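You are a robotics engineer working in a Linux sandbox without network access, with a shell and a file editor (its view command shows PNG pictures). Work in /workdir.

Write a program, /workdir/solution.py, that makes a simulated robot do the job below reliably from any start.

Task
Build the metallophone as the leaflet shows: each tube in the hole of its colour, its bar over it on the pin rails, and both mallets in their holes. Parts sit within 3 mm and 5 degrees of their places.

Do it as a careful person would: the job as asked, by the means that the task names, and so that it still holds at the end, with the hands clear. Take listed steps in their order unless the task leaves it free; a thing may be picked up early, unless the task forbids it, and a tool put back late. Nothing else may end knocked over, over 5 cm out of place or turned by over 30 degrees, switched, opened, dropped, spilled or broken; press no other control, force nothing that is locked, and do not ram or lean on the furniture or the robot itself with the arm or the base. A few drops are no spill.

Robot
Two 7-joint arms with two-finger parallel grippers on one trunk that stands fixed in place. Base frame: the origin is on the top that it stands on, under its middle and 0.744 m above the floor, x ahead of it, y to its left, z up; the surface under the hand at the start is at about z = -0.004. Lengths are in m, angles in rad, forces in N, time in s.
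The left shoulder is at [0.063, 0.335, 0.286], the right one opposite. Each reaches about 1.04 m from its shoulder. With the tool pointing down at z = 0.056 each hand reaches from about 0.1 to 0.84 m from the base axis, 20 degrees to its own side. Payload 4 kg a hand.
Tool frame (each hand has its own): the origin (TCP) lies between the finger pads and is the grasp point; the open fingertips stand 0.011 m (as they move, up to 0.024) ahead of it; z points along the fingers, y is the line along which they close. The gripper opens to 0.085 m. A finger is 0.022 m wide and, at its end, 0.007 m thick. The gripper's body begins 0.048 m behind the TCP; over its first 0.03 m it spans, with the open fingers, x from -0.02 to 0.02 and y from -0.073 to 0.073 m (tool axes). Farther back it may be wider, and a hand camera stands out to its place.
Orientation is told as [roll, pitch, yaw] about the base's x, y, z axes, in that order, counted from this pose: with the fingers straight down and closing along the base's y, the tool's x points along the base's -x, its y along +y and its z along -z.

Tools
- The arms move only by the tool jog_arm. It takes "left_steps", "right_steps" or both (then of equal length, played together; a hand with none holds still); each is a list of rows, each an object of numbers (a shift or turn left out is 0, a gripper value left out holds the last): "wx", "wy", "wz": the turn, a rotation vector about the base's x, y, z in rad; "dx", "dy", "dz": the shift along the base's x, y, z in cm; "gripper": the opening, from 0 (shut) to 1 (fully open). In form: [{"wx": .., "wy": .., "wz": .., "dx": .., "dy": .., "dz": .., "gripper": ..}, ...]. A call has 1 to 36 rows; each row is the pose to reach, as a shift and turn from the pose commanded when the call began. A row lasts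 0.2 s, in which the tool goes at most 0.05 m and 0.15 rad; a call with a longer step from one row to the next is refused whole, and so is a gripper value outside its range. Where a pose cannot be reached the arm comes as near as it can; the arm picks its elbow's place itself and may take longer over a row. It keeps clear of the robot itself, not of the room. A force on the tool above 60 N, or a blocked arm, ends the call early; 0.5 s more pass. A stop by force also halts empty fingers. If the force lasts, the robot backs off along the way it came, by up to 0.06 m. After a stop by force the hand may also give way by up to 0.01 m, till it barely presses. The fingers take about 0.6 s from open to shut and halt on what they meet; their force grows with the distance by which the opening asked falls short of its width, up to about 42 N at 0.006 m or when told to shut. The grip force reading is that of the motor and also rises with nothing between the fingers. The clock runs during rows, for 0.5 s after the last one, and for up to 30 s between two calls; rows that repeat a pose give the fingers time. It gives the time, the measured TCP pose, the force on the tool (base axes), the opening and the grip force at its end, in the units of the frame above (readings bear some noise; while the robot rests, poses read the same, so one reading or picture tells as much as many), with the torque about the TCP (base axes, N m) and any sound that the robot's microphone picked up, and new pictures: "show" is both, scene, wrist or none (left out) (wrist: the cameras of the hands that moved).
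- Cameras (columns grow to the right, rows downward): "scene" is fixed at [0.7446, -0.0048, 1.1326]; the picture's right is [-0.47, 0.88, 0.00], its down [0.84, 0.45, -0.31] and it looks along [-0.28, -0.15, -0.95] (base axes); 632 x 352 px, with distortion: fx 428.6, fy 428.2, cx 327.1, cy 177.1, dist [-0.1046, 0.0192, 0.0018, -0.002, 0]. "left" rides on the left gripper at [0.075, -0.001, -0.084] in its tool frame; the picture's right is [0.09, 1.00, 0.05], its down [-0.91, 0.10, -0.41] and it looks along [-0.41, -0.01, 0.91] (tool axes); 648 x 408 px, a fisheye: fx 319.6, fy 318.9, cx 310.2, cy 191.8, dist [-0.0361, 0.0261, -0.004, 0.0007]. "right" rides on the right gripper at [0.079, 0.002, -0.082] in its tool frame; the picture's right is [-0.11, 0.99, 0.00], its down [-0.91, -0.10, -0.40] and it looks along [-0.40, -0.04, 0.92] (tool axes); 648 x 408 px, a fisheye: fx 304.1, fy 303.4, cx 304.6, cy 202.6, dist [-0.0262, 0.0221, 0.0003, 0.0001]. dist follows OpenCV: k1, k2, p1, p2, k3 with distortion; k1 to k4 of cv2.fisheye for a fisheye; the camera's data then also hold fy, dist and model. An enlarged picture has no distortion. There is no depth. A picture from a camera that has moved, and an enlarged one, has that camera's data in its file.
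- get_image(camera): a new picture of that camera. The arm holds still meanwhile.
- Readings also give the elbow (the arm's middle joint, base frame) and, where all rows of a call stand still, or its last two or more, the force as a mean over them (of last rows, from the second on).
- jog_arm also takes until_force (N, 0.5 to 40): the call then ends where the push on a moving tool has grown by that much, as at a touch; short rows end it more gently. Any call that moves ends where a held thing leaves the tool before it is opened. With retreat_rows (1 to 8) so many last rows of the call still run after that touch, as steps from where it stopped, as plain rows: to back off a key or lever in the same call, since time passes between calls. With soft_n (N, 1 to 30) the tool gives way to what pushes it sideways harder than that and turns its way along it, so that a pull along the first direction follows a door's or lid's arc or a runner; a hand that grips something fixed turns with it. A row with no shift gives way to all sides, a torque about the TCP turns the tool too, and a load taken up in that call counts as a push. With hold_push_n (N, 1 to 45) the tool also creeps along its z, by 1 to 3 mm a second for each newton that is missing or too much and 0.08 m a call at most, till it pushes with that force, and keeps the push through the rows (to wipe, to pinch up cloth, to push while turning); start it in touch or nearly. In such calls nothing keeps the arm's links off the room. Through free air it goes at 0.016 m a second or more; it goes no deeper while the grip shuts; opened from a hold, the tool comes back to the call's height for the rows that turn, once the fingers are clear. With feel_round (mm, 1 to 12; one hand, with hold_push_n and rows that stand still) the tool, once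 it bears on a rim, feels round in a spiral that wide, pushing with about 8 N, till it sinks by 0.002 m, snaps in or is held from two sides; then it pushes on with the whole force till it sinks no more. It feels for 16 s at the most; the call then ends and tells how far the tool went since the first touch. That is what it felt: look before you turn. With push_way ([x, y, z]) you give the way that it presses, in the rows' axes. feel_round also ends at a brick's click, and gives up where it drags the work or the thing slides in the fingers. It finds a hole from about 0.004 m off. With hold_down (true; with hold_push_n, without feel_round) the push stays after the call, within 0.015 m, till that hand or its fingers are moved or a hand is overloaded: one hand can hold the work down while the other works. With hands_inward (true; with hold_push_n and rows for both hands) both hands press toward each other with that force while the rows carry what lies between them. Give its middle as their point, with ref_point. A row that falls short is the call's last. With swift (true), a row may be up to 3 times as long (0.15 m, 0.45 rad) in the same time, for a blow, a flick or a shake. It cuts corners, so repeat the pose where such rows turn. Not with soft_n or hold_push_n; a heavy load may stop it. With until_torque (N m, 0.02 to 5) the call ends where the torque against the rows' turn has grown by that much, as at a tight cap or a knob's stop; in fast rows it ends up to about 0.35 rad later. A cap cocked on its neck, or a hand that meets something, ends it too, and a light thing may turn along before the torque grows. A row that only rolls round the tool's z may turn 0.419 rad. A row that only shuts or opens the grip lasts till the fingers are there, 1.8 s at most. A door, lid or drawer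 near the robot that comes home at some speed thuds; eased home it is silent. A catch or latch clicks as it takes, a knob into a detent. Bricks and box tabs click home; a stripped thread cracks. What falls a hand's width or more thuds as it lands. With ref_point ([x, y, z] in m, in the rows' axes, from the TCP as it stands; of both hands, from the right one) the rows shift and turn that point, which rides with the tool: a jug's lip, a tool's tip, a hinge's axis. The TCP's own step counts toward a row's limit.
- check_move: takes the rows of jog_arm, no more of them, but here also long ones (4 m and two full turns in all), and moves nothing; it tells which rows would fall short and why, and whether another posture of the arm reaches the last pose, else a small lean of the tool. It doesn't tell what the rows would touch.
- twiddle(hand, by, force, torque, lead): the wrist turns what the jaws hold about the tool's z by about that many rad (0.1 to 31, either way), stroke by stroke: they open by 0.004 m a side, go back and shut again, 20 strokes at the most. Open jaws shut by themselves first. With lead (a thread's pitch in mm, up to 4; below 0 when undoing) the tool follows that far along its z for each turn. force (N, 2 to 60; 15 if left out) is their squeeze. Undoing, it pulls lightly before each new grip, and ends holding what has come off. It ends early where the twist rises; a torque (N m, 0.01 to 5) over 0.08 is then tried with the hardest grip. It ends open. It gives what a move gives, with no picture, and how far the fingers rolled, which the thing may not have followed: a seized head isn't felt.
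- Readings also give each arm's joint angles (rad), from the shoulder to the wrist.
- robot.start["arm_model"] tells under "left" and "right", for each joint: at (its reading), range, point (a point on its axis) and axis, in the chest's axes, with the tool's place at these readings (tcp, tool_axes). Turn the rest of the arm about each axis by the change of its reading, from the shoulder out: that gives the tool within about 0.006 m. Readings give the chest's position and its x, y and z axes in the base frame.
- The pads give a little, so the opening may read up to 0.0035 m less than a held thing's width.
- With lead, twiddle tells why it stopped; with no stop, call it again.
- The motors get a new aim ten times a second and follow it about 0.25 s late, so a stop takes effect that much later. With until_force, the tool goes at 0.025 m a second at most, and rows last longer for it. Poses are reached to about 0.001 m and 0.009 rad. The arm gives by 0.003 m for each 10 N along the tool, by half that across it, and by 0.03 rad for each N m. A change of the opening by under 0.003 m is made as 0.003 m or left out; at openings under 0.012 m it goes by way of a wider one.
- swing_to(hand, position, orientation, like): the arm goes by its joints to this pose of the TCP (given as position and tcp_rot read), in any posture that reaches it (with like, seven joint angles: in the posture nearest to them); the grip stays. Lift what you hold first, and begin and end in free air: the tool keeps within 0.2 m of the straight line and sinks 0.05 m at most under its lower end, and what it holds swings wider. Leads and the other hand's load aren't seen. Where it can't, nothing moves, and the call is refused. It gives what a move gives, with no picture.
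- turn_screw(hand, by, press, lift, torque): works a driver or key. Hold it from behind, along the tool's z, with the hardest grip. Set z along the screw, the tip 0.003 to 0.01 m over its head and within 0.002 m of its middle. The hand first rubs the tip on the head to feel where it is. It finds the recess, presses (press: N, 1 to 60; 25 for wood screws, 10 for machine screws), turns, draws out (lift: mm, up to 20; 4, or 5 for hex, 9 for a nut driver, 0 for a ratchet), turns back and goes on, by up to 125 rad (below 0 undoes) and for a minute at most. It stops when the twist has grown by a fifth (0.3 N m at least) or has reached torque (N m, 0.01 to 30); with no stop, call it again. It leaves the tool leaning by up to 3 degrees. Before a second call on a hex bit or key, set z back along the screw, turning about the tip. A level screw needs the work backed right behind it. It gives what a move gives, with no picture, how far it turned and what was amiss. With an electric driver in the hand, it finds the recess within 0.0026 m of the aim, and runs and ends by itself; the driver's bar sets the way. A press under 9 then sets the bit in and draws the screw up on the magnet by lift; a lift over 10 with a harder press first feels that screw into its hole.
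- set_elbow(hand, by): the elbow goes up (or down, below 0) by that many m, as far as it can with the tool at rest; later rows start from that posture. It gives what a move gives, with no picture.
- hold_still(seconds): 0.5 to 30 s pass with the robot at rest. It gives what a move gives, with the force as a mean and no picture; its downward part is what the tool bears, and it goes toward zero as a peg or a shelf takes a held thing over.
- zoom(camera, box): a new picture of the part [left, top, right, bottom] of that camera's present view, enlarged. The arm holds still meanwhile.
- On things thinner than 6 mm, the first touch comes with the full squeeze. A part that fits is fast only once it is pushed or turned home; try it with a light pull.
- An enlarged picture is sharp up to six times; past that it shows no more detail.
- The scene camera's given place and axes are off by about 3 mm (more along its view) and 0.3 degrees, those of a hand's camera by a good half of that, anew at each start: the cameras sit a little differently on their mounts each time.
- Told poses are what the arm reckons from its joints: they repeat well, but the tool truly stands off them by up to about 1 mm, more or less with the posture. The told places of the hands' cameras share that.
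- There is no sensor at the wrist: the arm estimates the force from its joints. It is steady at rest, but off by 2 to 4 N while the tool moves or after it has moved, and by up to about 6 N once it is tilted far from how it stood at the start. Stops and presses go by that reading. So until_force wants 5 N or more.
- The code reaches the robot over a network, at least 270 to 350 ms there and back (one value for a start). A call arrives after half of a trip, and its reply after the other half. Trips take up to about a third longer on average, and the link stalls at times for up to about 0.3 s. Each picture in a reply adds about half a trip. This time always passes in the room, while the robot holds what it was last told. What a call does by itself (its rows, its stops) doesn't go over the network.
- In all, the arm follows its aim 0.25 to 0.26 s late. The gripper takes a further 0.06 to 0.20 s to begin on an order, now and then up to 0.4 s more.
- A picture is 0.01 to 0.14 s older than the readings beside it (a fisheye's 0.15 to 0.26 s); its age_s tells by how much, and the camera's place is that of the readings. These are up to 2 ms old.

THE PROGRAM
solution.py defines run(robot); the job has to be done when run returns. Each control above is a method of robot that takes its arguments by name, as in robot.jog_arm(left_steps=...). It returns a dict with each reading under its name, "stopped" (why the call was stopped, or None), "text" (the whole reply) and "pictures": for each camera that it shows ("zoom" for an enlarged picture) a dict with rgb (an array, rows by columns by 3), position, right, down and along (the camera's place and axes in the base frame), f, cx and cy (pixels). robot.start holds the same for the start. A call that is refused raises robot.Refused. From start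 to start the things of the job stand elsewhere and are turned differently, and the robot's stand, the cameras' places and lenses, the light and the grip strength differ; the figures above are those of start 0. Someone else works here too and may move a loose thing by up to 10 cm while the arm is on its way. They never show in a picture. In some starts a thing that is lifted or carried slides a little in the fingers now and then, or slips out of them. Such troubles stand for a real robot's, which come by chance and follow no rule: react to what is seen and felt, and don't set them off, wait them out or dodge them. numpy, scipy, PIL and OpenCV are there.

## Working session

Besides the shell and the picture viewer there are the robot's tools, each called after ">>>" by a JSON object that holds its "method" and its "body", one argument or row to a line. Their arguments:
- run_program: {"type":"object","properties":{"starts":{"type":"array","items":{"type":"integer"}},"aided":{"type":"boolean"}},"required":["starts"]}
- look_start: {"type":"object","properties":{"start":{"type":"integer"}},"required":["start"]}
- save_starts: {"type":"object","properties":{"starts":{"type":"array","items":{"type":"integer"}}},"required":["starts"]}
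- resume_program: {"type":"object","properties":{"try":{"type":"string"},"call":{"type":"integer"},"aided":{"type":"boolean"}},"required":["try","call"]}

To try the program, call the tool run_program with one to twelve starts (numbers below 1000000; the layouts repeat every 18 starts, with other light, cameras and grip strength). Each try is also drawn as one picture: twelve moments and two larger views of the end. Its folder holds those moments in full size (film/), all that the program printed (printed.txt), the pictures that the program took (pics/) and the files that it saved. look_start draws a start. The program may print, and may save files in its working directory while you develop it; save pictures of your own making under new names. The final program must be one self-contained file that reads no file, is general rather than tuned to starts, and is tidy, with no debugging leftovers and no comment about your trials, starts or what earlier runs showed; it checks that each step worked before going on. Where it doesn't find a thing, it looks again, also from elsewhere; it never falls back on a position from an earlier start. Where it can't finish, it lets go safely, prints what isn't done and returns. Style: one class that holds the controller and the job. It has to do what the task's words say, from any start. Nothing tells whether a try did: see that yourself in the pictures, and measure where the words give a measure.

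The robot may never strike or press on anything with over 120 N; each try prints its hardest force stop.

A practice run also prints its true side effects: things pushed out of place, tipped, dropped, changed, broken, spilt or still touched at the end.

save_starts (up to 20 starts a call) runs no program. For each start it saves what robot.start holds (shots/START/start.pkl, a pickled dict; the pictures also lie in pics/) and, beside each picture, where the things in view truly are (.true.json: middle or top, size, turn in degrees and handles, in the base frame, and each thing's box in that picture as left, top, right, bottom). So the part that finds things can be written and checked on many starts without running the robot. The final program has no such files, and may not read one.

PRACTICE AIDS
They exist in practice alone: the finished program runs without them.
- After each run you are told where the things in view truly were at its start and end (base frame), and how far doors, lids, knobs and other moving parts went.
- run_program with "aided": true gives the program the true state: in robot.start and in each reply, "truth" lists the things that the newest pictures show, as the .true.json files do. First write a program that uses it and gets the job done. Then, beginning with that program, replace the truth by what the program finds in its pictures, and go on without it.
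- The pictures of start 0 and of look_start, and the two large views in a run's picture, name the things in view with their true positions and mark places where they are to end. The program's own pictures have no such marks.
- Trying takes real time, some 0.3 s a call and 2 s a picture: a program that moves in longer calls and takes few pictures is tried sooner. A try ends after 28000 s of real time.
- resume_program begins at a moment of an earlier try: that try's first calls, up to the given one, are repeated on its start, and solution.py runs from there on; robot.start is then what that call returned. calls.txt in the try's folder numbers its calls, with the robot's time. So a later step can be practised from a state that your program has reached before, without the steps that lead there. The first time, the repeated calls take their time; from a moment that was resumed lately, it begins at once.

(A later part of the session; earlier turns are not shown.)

View /workdir/v/s0.png

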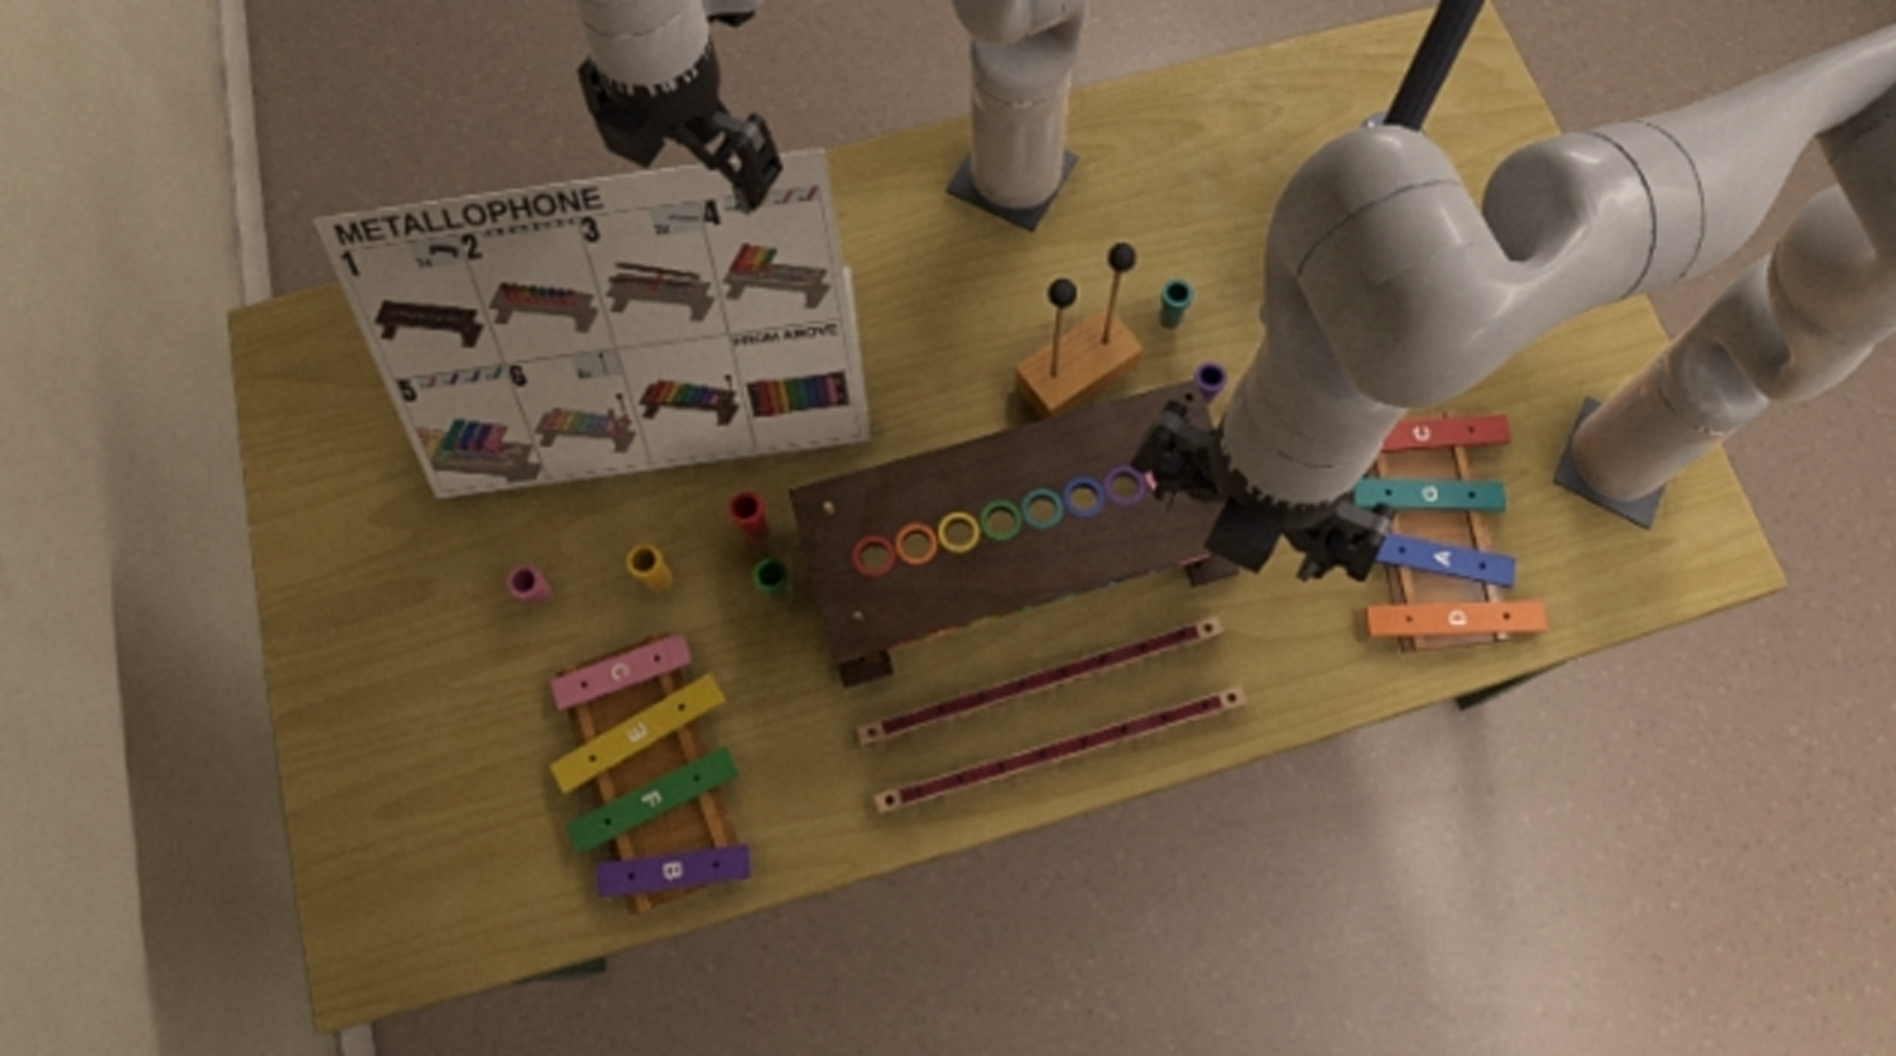

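View /workdir/v/sc0.png

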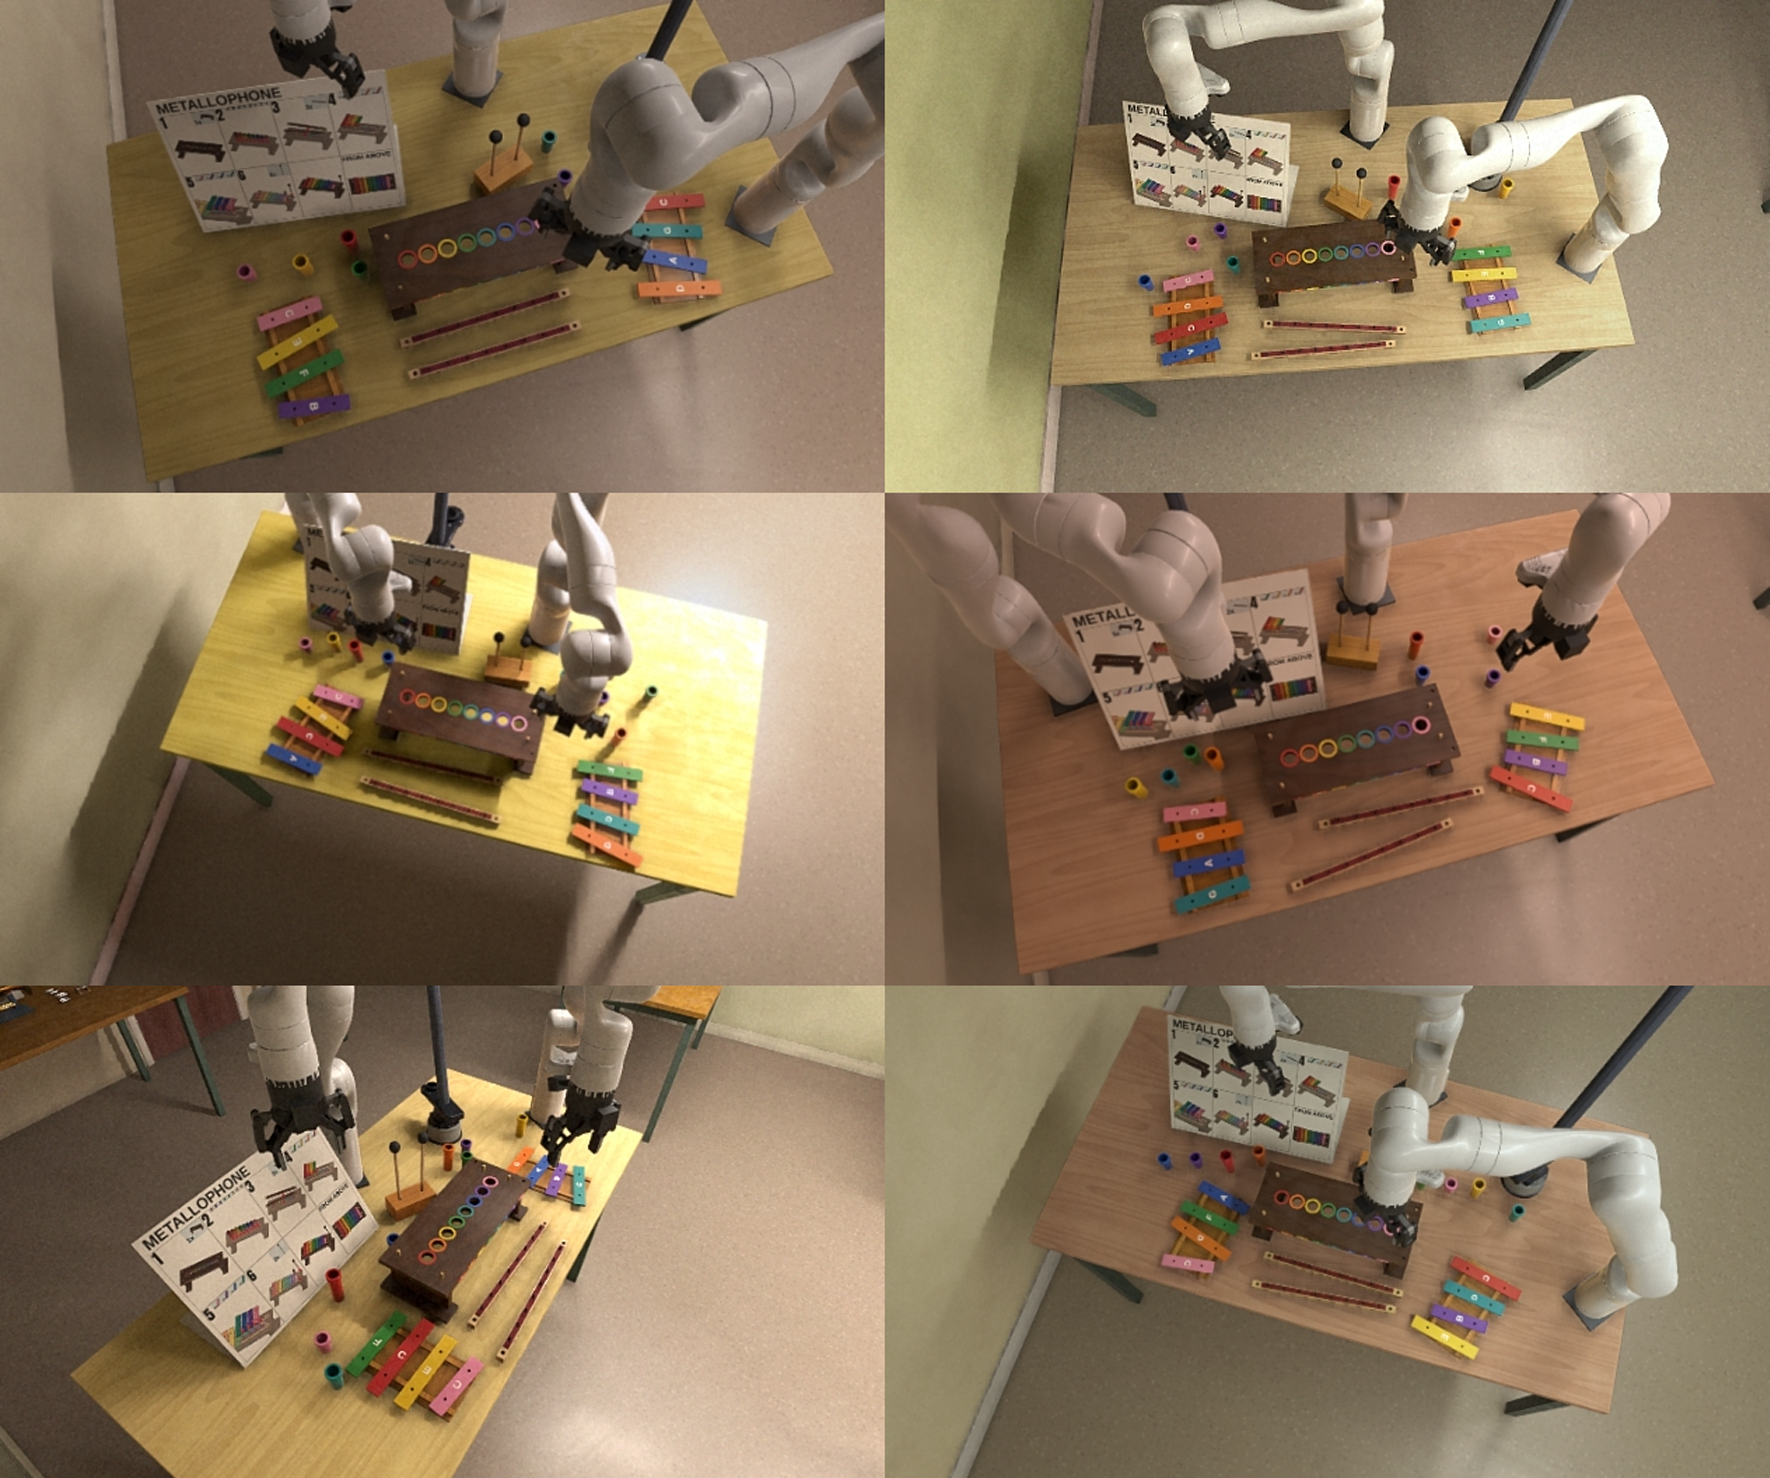

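View /workdir/v/sc1.png

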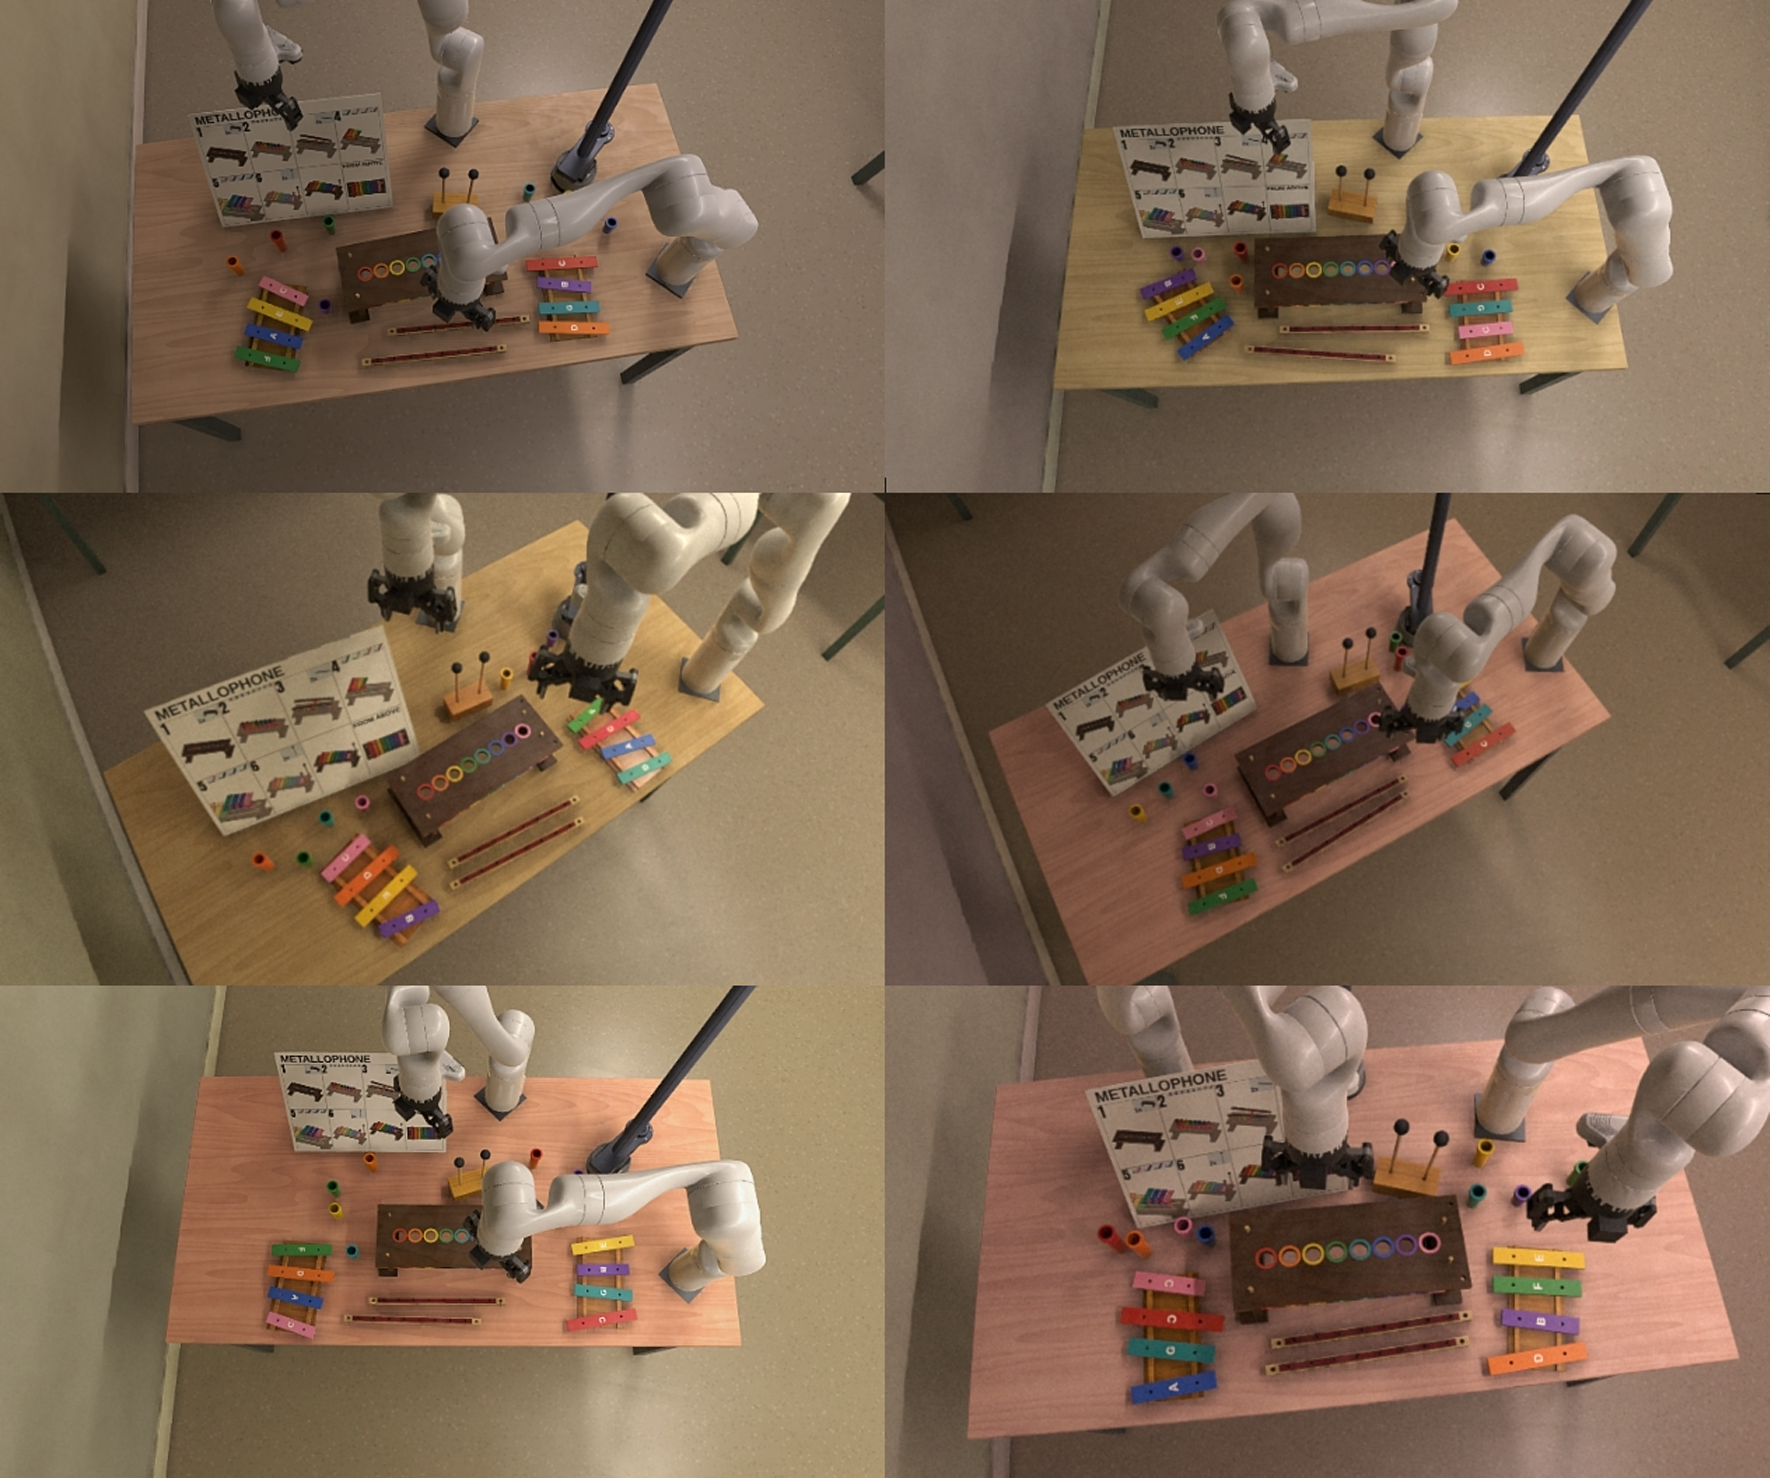

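View /workdir/v/sc2.png

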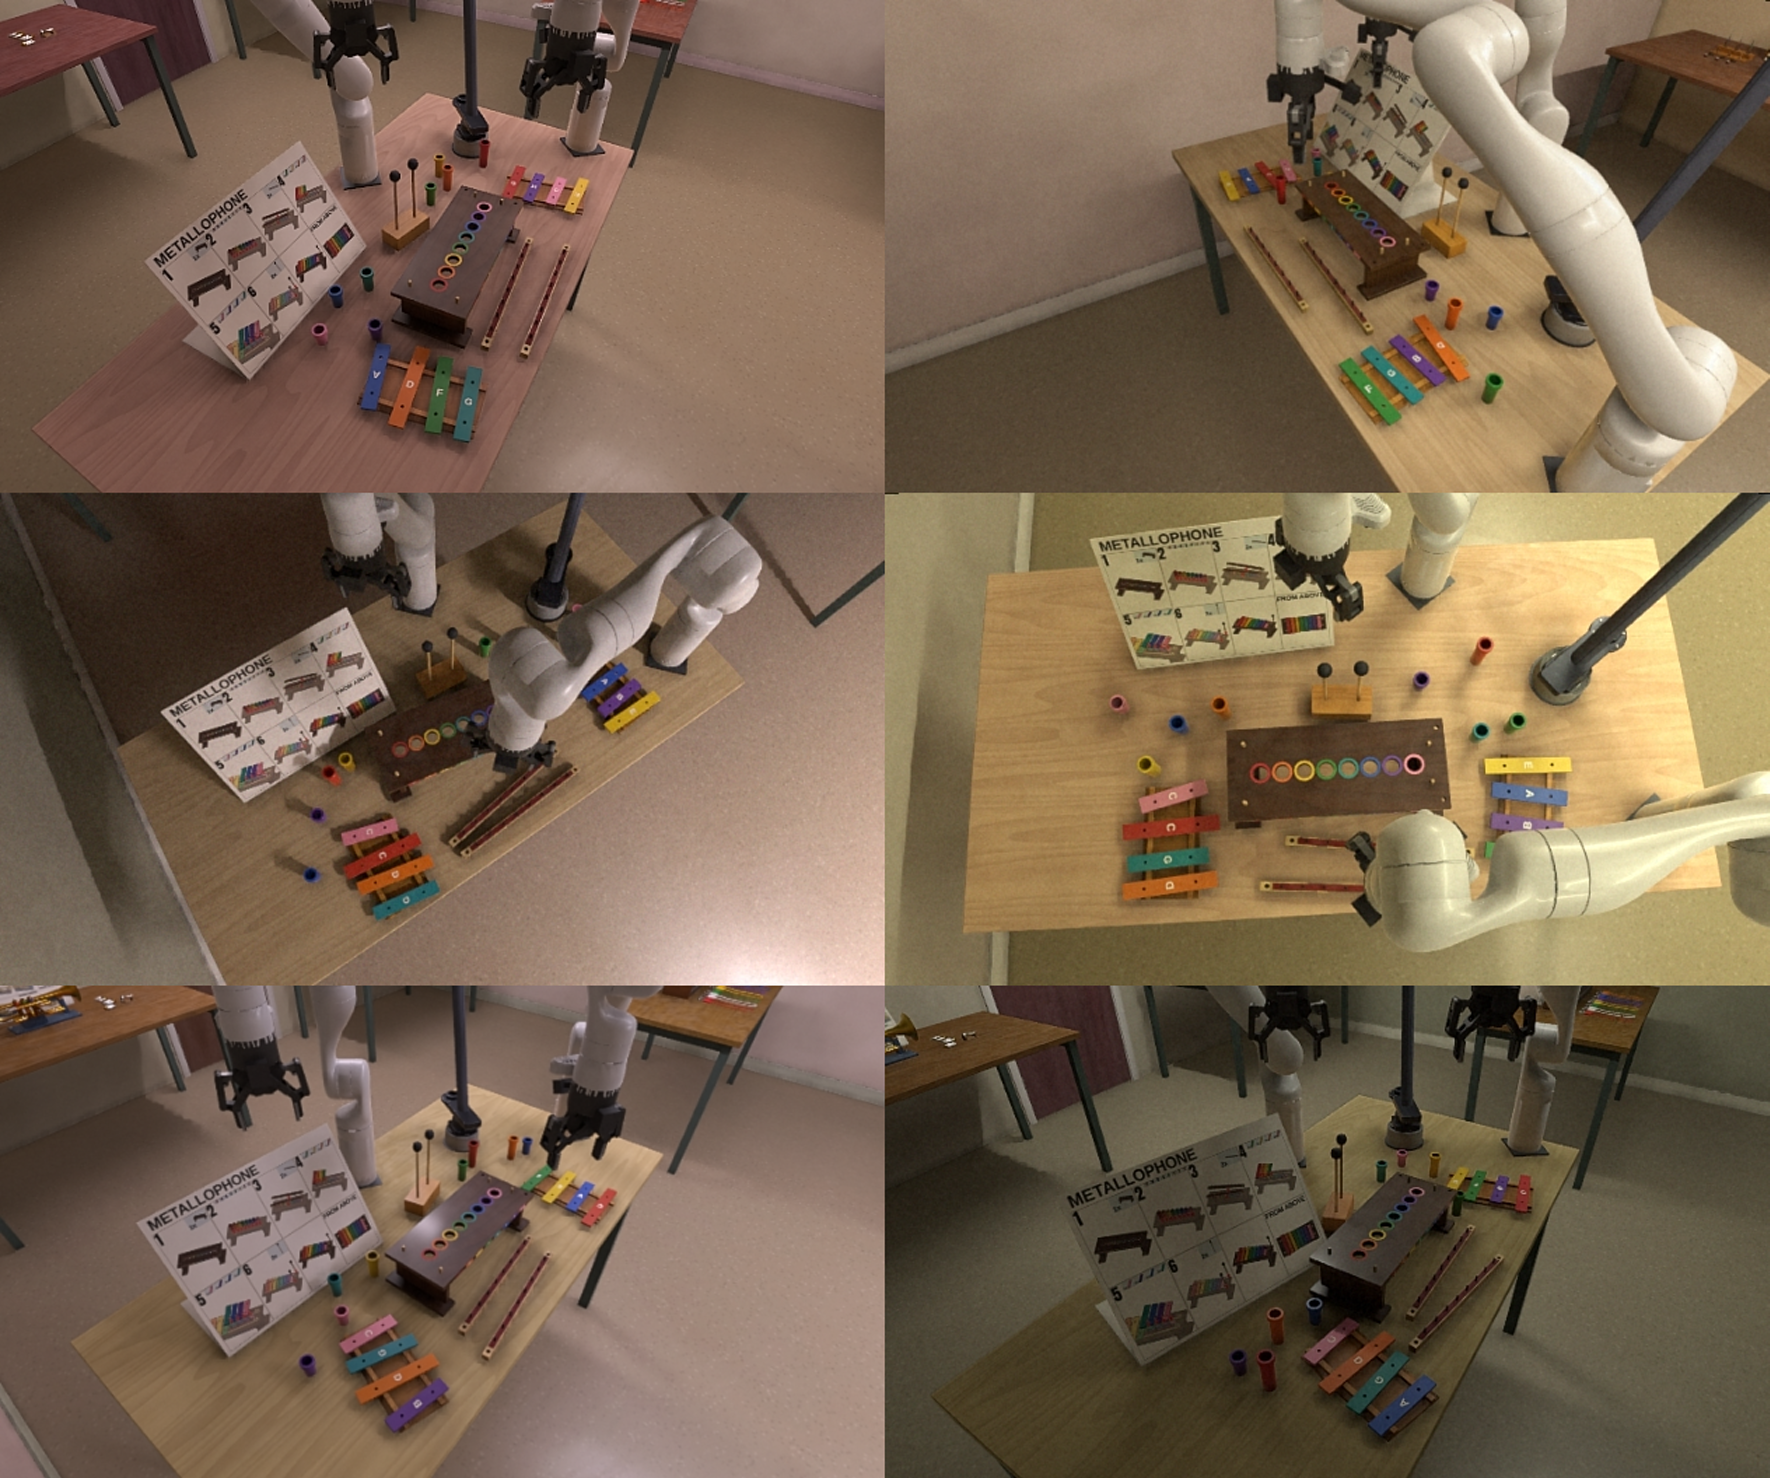

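```bash
cd /workdir && cat > solution.py <<'E'
import pickle, numpy as np
def run(robot):
    print(robot.start.get('truth'))
    print(dir(robot))
    out=[]
    for b in [[100,45,295,170],[110,70,215,130],[190,55,295,115],[125,110,230,170],[195,100,300,160],[255,140,360,235],[280,195,420,275],[330,75,420,145],[175,205,265,310]]:
        r=robot.zoom(camera='scene',box=b)
        p=r['pictures']['zoom']
        print({k:(v if k!='rgb' else v.shape) for k,v in p.items()}, r['text'])
        out.append(p)
    r=robot.zoom(camera='left',box=[250,50,400,150]); p=r['pictures']['zoom']
    print({k:(v if k!='rgb' else v.shape) for k,v in p.items()}, r['text'], r.keys())
    r=robot.zoom(camera='left',box=[120,30,270,170]); p=r['pictures']['zoom']
E
python3 - <<'E'
import json,glob,pickle,numpy as np
for i in range(18):
    s=pickle.load(open(f'/workdir/shots/{i}/start.pkl','rb'))
    names=set()
    for c in ['scene','left','right']:
        for t in json.load(open(f'/workdir/shots/{i}/pics/000_{c}.true.json'))['things']: names.add(t['name'])
    p=s['pictures']
    print(i,len(names),s['left_position'],s['right_position'],s['left_tcp_rot'],s['right_tcp_rot'],p['scene']['position'],[ (p[c]['rgb'].shape[:2],p[c]['f'],p[c].get('model')) for c in p], s['chest position'])
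E
```

```text
0 16 [0.4591, 0.0213, 0.4007] [0.3706, -0.439, 0.331] [0.0, 0.0, 0.002] [0.0, 0.0, 0.0] [ 0.7446 -0.0048  1.1326] [((352, 632), 428.6, 'radial'), ((408, 648), 304.1, 'fisheye'), ((408, 648), 319.6, 'fisheye')] [-0.0001, 0.0, 0.2857]
1 16 [0.4598, 0.0186, 0.3974] [0.4899, -0.467, 0.341] [0.0, -0.002, 0.0] [0.002, 0.0, -0.002] [0.9113 0.1593 1.4316] [((352, 632), 443.3, 'radial'), ((408, 648), 295.5, 'fisheye'), ((408, 648), 288.0, 'fisheye')] [-0.0001, 0.0, 0.2859]
2 16 [0.3948, 0.4649, 0.3016] [0.3711, 0.0606, 0.2751] [0.0, 0.0, 0.0] [0.0, 0.0, 0.0] [0.8492 0.4624 1.4647] [((352, 632), 461.3, 'radial'), ((408, 648), 304.1, 'fisheye'), ((408, 648), 283.7, 'fisheye')] [-0.0001, 0.0, 0.2858]
3 16 [0.4536, 0.4392, 0.3027] [0.3748, -0.029, 0.3313] [0.0, 0.002, 0.0] [0.0, 0.0, 0.0] [ 0.7429 -0.0035  1.085 ] [((352, 632), 417.8, 'radial'), ((408, 648), 298.0, 'fisheye'), ((408, 648), 307.3, 'fisheye')] [0.0001, -0.0001, 0.286]
4 16 [0.5432, -0.0192, 0.3204] [0.4263, -0.4598, 0.3893] [0.0, 0.0, 0.0] [0.0, 0.0, 0.0] [ 1.0304 -0.5467  0.8587] [((352, 632), 337.5, 'radial'), ((408, 648), 307.0, 'fisheye'), ((408, 648), 287.4, 'fisheye')] [-0.0001, -0.0002, 0.2858]
5 16 [0.4599, -0.0018, 0.4025] [0.4545, -0.412, 0.3132] [0.0, 0.0, 0.0] [0.0, 0.002, 0.0] [0.7426 0.2619 1.4173] [((352, 632), 456.7, 'radial'), ((408, 648), 303.5, 'fisheye'), ((408, 648), 324.1, 'fisheye')] [-0.0, 0.0, 0.2858]
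6 16 [0.5431, 0.0156, 0.3033] [0.4501, -0.5006, 0.3481] [0.0, 0.0, -0.002] [0.0, -0.002, 0.0] [0.8493 0.171  1.4239] [((352, 632), 461.3, 'radial'), ((408, 648), 308.4, 'fisheye'), ((408, 648), 309.3, 'fisheye')] [0.0001, 0.0001, 0.2858]
7 16 [0.4597, 0.0052, 0.373] [0.4523, -0.4048, 0.3923] [0.0, -0.002, 0.0] [-0.002, -0.002, -0.002] [0.8257 0.154  1.4901] [((352, 632), 443.3, 'radial'), ((408, 648), 306.5, 'fisheye'), ((408, 648), 285.0, 'fisheye')] [-0.0001, -0.0001, 0.2859]
8 16 [0.4597, -0.001, 0.4013] [0.3576, -0.2884, 0.3494] [0.0, 0.0, 0.0] [0.0, 0.0, 0.0] [ 0.8873 -0.0731  1.0991] [((352, 632), 382.1, 'radial'), ((408, 648), 309.0, 'fisheye'), ((408, 648), 323.0, 'fisheye')] [-0.0001, 0.0, 0.2858]
9 16 [0.4535, -0.074, 0.3611] [0.3667, -0.5083, 0.3279] [0.0, 0.002, 0.0] [0.0, 0.0, 0.0] [ 0.912  -0.261   1.4339] [((352, 632), 452.2, 'radial'), ((408, 648), 300.3, 'fisheye'), ((408, 648), 304.0, 'fisheye')] [-0.0, 0.0, 0.2858]
10 16 [0.4595, 0.0176, 0.3946] [0.3596, -0.2873, 0.3548] [0.0, 0.0, 0.0] [0.0, -0.002, -0.001] [0.6905 0.1529 1.4947] [((352, 632), 438.9, 'radial'), ((408, 648), 300.8, 'fisheye'), ((408, 648), 291.9, 'fisheye')] [-0.0001, -0.0001, 0.2857]
11 16 [0.4261, 0.3383, 0.3475] [0.376, -0.0026, 0.3204] [-0.002, -0.004, 0.0] [0.0, 0.0, 0.0] [0.7359 0.045  1.1119] [((352, 632), 447.7, 'radial'), ((408, 648), 294.3, 'fisheye'), ((408, 648), 283.1, 'fisheye')] [-0.0, 0.0, 0.286]
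12 16 [0.4598, 0.0017, 0.3704] [0.3202, -0.3299, 0.3941] [0.0, 0.0, 0.002] [0.0, -0.002, 0.0] [ 1.1538 -0.3946  0.7859] [((352, 632), 345.9, 'radial'), ((408, 648), 314.7, 'fisheye'), ((408, 648), 321.8, 'fisheye')] [0.0001, 0.0, 0.2856]
13 16 [0.5374, -0.0821, 0.3202] [0.4176, -0.4998, 0.295] [-0.002, -0.002, 0.0] [-0.002, -0.002, 0.002] [0.4098 0.6634 0.716 ] [((352, 632), 338.2, 'radial'), ((408, 648), 302.2, 'fisheye'), ((408, 648), 323.1, 'fisheye')] [0.0001, -0.0001, 0.2858]
14 16 [0.5426, -0.0308, 0.3193] [0.3286, -0.3214, 0.3759] [0.0, -0.002, -0.002] [0.0, 0.0, 0.0] [ 0.8036 -0.0627  1.1174] [((352, 632), 357.8, 'radial'), ((408, 648), 299.8, 'fisheye'), ((408, 648), 300.5, 'fisheye')] [0.0001, -0.0001, 0.2859]
15 16 [0.5388, 0.0685, 0.3374] [0.3616, -0.2838, 0.3929] [0.0, 0.0, -0.002] [0.0, 0.0, -0.002] [0.5954 0.0288 1.1425] [((352, 632), 443.3, 'radial'), ((408, 648), 288.0, 'fisheye'), ((408, 648), 322.6, 'fisheye')] [0.0001, 0.0, 0.2855]
16 16 [0.5425, -0.0322, 0.3111] [0.3394, -0.5268, 0.3785] [0.0, 0.0, 0.002] [0.002, 0.0, -0.002] [ 1.1035 -0.5243  0.8022] [((352, 632), 337.3, 'radial'), ((408, 648), 310.2, 'fisheye'), ((408, 648), 302.7, 'fisheye')] [0.0002, 0.0002, 0.2857]
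17 16 [0.4594, 0.0249, 0.3997] [0.3428, -0.3063, 0.3703] [-0.002, 0.0, -0.002] [0.002, 0.003, -0.002] [ 1.329  -0.3099  0.705 ] [((352, 632), 379.9, 'radial'), ((408, 648), 295.5, 'fisheye'), ((408, 648), 283.8, 'fisheye')] [-0.0001, 0.0001, 0.2859]
```

>>> {"method": "run_program", "body": {
  "starts": [0],
  "aided": true
}}

```text
start 0: the program ran to its end; ended at 6 s after 11 calls; force stops 0; side effects: none; picture: runs/002_start0/film.png
truly, at the start (base frame, m): red resonator tube middle [0.521, -0.355, 0.037], turned 132.0 degrees; red tone bar middle [0.139, 0.148, 0.011], turned -147.0 degrees; orange resonator tube middle [0.072, 0.057, 0.032], turned 102.0 degrees; orange tone bar middle [0.292, 0.245, 0.011], turned -150.0 degrees; yellow resonator tube middle [0.601, -0.414, 0.028], turned 108.0 degrees; yellow tone bar middle [0.731, -0.352, 0.011], turned -120.0 degrees; green resonator tube middle [0.559, -0.311, 0.026], turned 99.0 degrees; green tone bar middle [0.774, -0.309, 0.011], turned 55.0 degrees; teal resonator tube middle [0.137, -0.118, 0.023], turned 106.0 degrees; teal tone bar middle [0.192, 0.177, 0.011], turned -153.0 degrees; blue resonator tube middle [0.142, 0.019, 0.02], turned 104.0 degrees; blue tone bar middle [0.246, 0.211, 0.011], turned -163.0 degrees; purple resonator tube middle [0.195, -0.054, 0.017], turned 119.0 degrees; purple tone bar middle [0.816, -0.261, 0.011], turned 36.0 degrees; pink resonator tube middle [0.666, -0.508, 0.016], turned 125.0 degrees; pink tone bar middle [0.692, -0.394, 0.011], turned 49.0 degrees
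truly, at the end (base frame, m): red resonator tube middle [0.521, -0.355, 0.037], turned 132.0 degrees; red tone bar middle [0.139, 0.148, 0.011], turned -147.0 degrees; orange resonator tube middle [0.072, 0.057, 0.032], turned 102.0 degrees; orange tone bar middle [0.292, 0.245, 0.011], turned -150.0 degrees; yellow resonator tube middle [0.601, -0.414, 0.028], turned 108.0 degrees; yellow tone bar middle [0.731, -0.352, 0.011], turned -120.0 degrees; green resonator tube middle [0.559, -0.311, 0.026], turned 99.0 degrees; green tone bar middle [0.774, -0.309, 0.011], turned 55.0 degrees; teal resonator tube middle [0.137, -0.118, 0.023], turned 106.0 degrees; teal tone bar middle [0.192, 0.177, 0.011], turned -153.0 degrees; blue resonator tube middle [0.142, 0.019, 0.02], turned 104.0 degrees; blue tone bar middle [0.246, 0.211, 0.011], turned -163.0 degrees; purple resonator tube middle [0.195, -0.054, 0.017], turned 119.0 degrees; purple tone bar middle [0.816, -0.261, 0.011], turned 36.0 degrees; pink resonator tube middle [0.666, -0.508, 0.016], turned 125.0 degrees; pink tone bar middle [0.692, -0.394, 0.011], turned 49.0 degrees
.1326]), 'right': array([-0.4698,  0.8828,  0.    ]), 'down': array([ 0.8387,  0.4463, -0.3122]), 'along': array([-0.2756, -0.1467, -0.95  ]), 'f': 2411.2, 'cx': 799.2, 'cy': 701.6, 'age_s': 0.095, 'rgb': (351, 632, 3)} 5.63 times; it has an f, cx and cy of its own
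{'position': array([ 0.7446, -0.0048,  1.1326]), 'right': array([-0.4698,  0.8828,  0.    ]), 'down': array([ 0.8387,  0.4463, -0.3122]), 'along': array([-0.2756, -0.1467, -0.95  ]), 'f': 2435.5, 'cx': 1180.7, 'cy': 392.0, 'age_s': 0.11, 'rgb': (351, 632, 3)} 5.68 times; it has an f, cx and cy of its own
{'position': array([ 0.7446, -0.0048,  1.1326]), 'right': array([-0.4698,  0.8828,  0.    ]), 'down': array([ 0.8387,  0.4463, -0.3122]), 'along': array([-0.2756, -0.1467, -0.95  ]), 'f': 2460.4, 'cx': 777.3, 'cy': 449.2, 'age_s': 0.115, 'rgb': (351, 632, 3)} 5.74 times; it has an f, cx and cy of its own
{'position': array([ 0.7446, -0.0048,  1.1326]), 'right': array([-0.4698,  0.8828,  0.    ]), 'down': array([ 0.8387,  0.4463, -0.3122]), 'along': array([-0.2756, -0.1467, -0.95  ]), 'f': 1577.4, 'cx': 388.3, 'cy': 137.1, 'age_s': 0.119, 'rgb': (351, 632, 3)} 3.68 times; it has an f, cx and cy of its own
{'position': array([ 0.7446, -0.0048,  1.1326]), 'right': array([-0.4698,  0.8828,  0.    ]), 'down': array([ 0.8387,  0.4463, -0.3122]), 'along': array([-0.2756, -0.1467, -0.95  ]), 'f': 1856.8, 'cx': 214.9, 'cy': -77.7, 'age_s': 0.091, 'rgb': (351, 632, 3)} 4.33 times; it has an f, cx and cy of its own
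{'position': array([ 0.7446, -0.0048,  1.1326]), 'right': array([-0.4698,  0.8828,  0.    ]), 'down': array([ 0.8387,  0.4463, -0.3122]), 'along': array([-0.2756, -0.1467, -0.95  ]), 'f': 2107.1, 'cx': 77.2, 'cy': 509.2, 'age_s': 0.119, 'rgb': (351, 632, 3)} 4.92 times; it has an f, cx and cy of its own
{'position': array([ 0.7446, -0.0048,  1.1326]), 'right': array([-0.4698,  0.8828,  0.    ]), 'down': array([ 0.8387,  0.4463, -0.3122]), 'along': array([-0.2756, -0.1467, -0.95  ]), 'f': 1398.4, 'cx': 670.4, 'cy': -91.5, 'age_s': 0.1, 'rgb': (351, 632, 3)} 3.26 times; it has an f, cx and cy of its own
{'position': array([0.3836, 0.0194, 0.4855]), 'right': array([-0.0878,  0.995 , -0.0466]), 'down': array([0.9071, 0.0992, 0.4091]), 'along': array([ 0.4118, -0.0063, -0.9113]), 'f': 1247.1, 'cx': 257.3, 'cy': 715.0, 'age_s': 0.231, 'rgb': (648, 648, 3)} 3.90 times; it has an f, cx and cy of its own dict_keys(['stopped', 'text', '3.90 times; it has an f, cx and cy of its own', 'truth', 'pictures'])
```

```bash
cd /workdir && ls -R runs/002_start0 && cat runs/002_start0/calls.txt && head -c 1500 runs/002_start0/printed.txt | tail -c 600; grep -a "__class__" runs/002_start0/printed.txt; python3 -c "
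import cv2,glob,numpy as np
fs=sorted(glob.glob('runs/002_start0/pics/*zoom*.png'))
print(fs)
ims=[cv2.imread(f) for f in fs]
g=np.vstack([np.hstack(ims[1:3]),np.hstack(ims[3:5])])
cv2.imwrite('v/a.png',cv2.resize(g,None,fx=1.5,fy=1.5,interpolation=cv2.INTER_CUBIC))
g=np.vstack([np.hstack(ims[5:7]),np.hstack(ims[7:9])])
cv2.imwrite('v/b.png',cv2.resize(g,None,fx=1.5,fy=1.5,interpolation=cv2.INTER_CUBIC))
cv2.imwrite('v/c.png',np.hstack(ims[9:11]))
"
```

```text
runs/002_start0:
calls.txt
film
film.png
pics
printed.txt
solution.py

runs/002_start0/film:
00_0s.png
01_0s.png
02_0s.png
03_5s.png
04_5s.png
05_5s.png
06_5s.png
07_5s.png
08_5s.png
09_6s.png
10_6s.png
11_6s.png

runs/002_start0/pics:
000_left.json
000_left.png
000_right.json
000_right.png
000_scene.json
000_scene.png
001_zoom.json
001_zoom.png
002_zoom.json
002_zoom.png
003_zoom.json
003_zoom.png
004_zoom.json
004_zoom.png
005_zoom.json
005_zoom.png
006_zoom.json
006_zoom.png
007_zoom.json
007_zoom.png
008_zoom.json
008_zoom.png
009_zoom.json
009_zoom.png
010_zoom.json
010_zoom.png
012_zoom.json
012_zoom.png
1 0.2 s zoom
2 0.7 s zoom
3 1.3 s zoom
4 1.8 s zoom
5 2.4 s zoom
6 2.9 s zoom
7 3.4 s zoom
8 4.0 s zoom
9 4.5 s zoom
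10 5.1 s zoom
11 5.6 s zoom
0.014]}, {'name': 'green resonator tube', 'centre': [0.559, -0.311, 0.026], 'size': [0.029, 0.029, 0.061], 'yaw': 99.0, 'tilt': 0, 'foot_top_z': [-0.004, 0.057]}, {'name': 'green tone bar', 'centre': [0.774, -0.309, 0.011], 'size': [0.028, 0.152, 0.006], 'yaw': 55.0, 'tilt': 0, 'foot_top_z': [0.008, 0.014]}, {'name': 'teal resonator tube', 'centre': [0.137, -0.118, 0.023], 'size': [0.029, 0.029, 0.055], 'yaw': 106.0, 'tilt': 0, 'foot_top_z': [-0.004, 0.051]}, {'name': 'teal tone bar', 'centre': [0.192, 0.177, 0.011], 'size': [0.028, 0.145, 0.006], 'yaw': -153.0, 'tilt': 0, 'foot_top_z': [0.008['Refused', '__class__', '__copy__', '__deepcopy__', '__delattr__', '__dict__', '__dir__', '__doc__', '__eq__', '__firstlineno__', '__format__', '__ge__', '__getattr__', '__getattribute__', '__getstate__', '__gt__', '__hash__', '__init__', '__init_subclass__', '__le__', '__lt__', '__module__', '__ne__', '__new__', '__reduce__', '__reduce_ex__', '__repr__', '__setattr__', '__sizeof__', '__static_attributes__', '__str__', '__subclasshook__', '__weakref__', '_answer', '_n', 'start']
['runs/002_start0/pics/001_zoom.png', 'runs/002_start0/pics/002_zoom.png', 'runs/002_start0/pics/003_zoom.png', 'runs/002_start0/pics/004_zoom.png', 'runs/002_start0/pics/005_zoom.png', 'runs/002_start0/pics/006_zoom.png', 'runs/002_start0/pics/007_zoom.png', 'runs/002_start0/pics/008_zoom.png', 'runs/002_start0/pics/009_zoom.png', 'runs/002_start0/pics/010_zoom.png', 'runs/002_start0/pics/012_zoom.png']
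```

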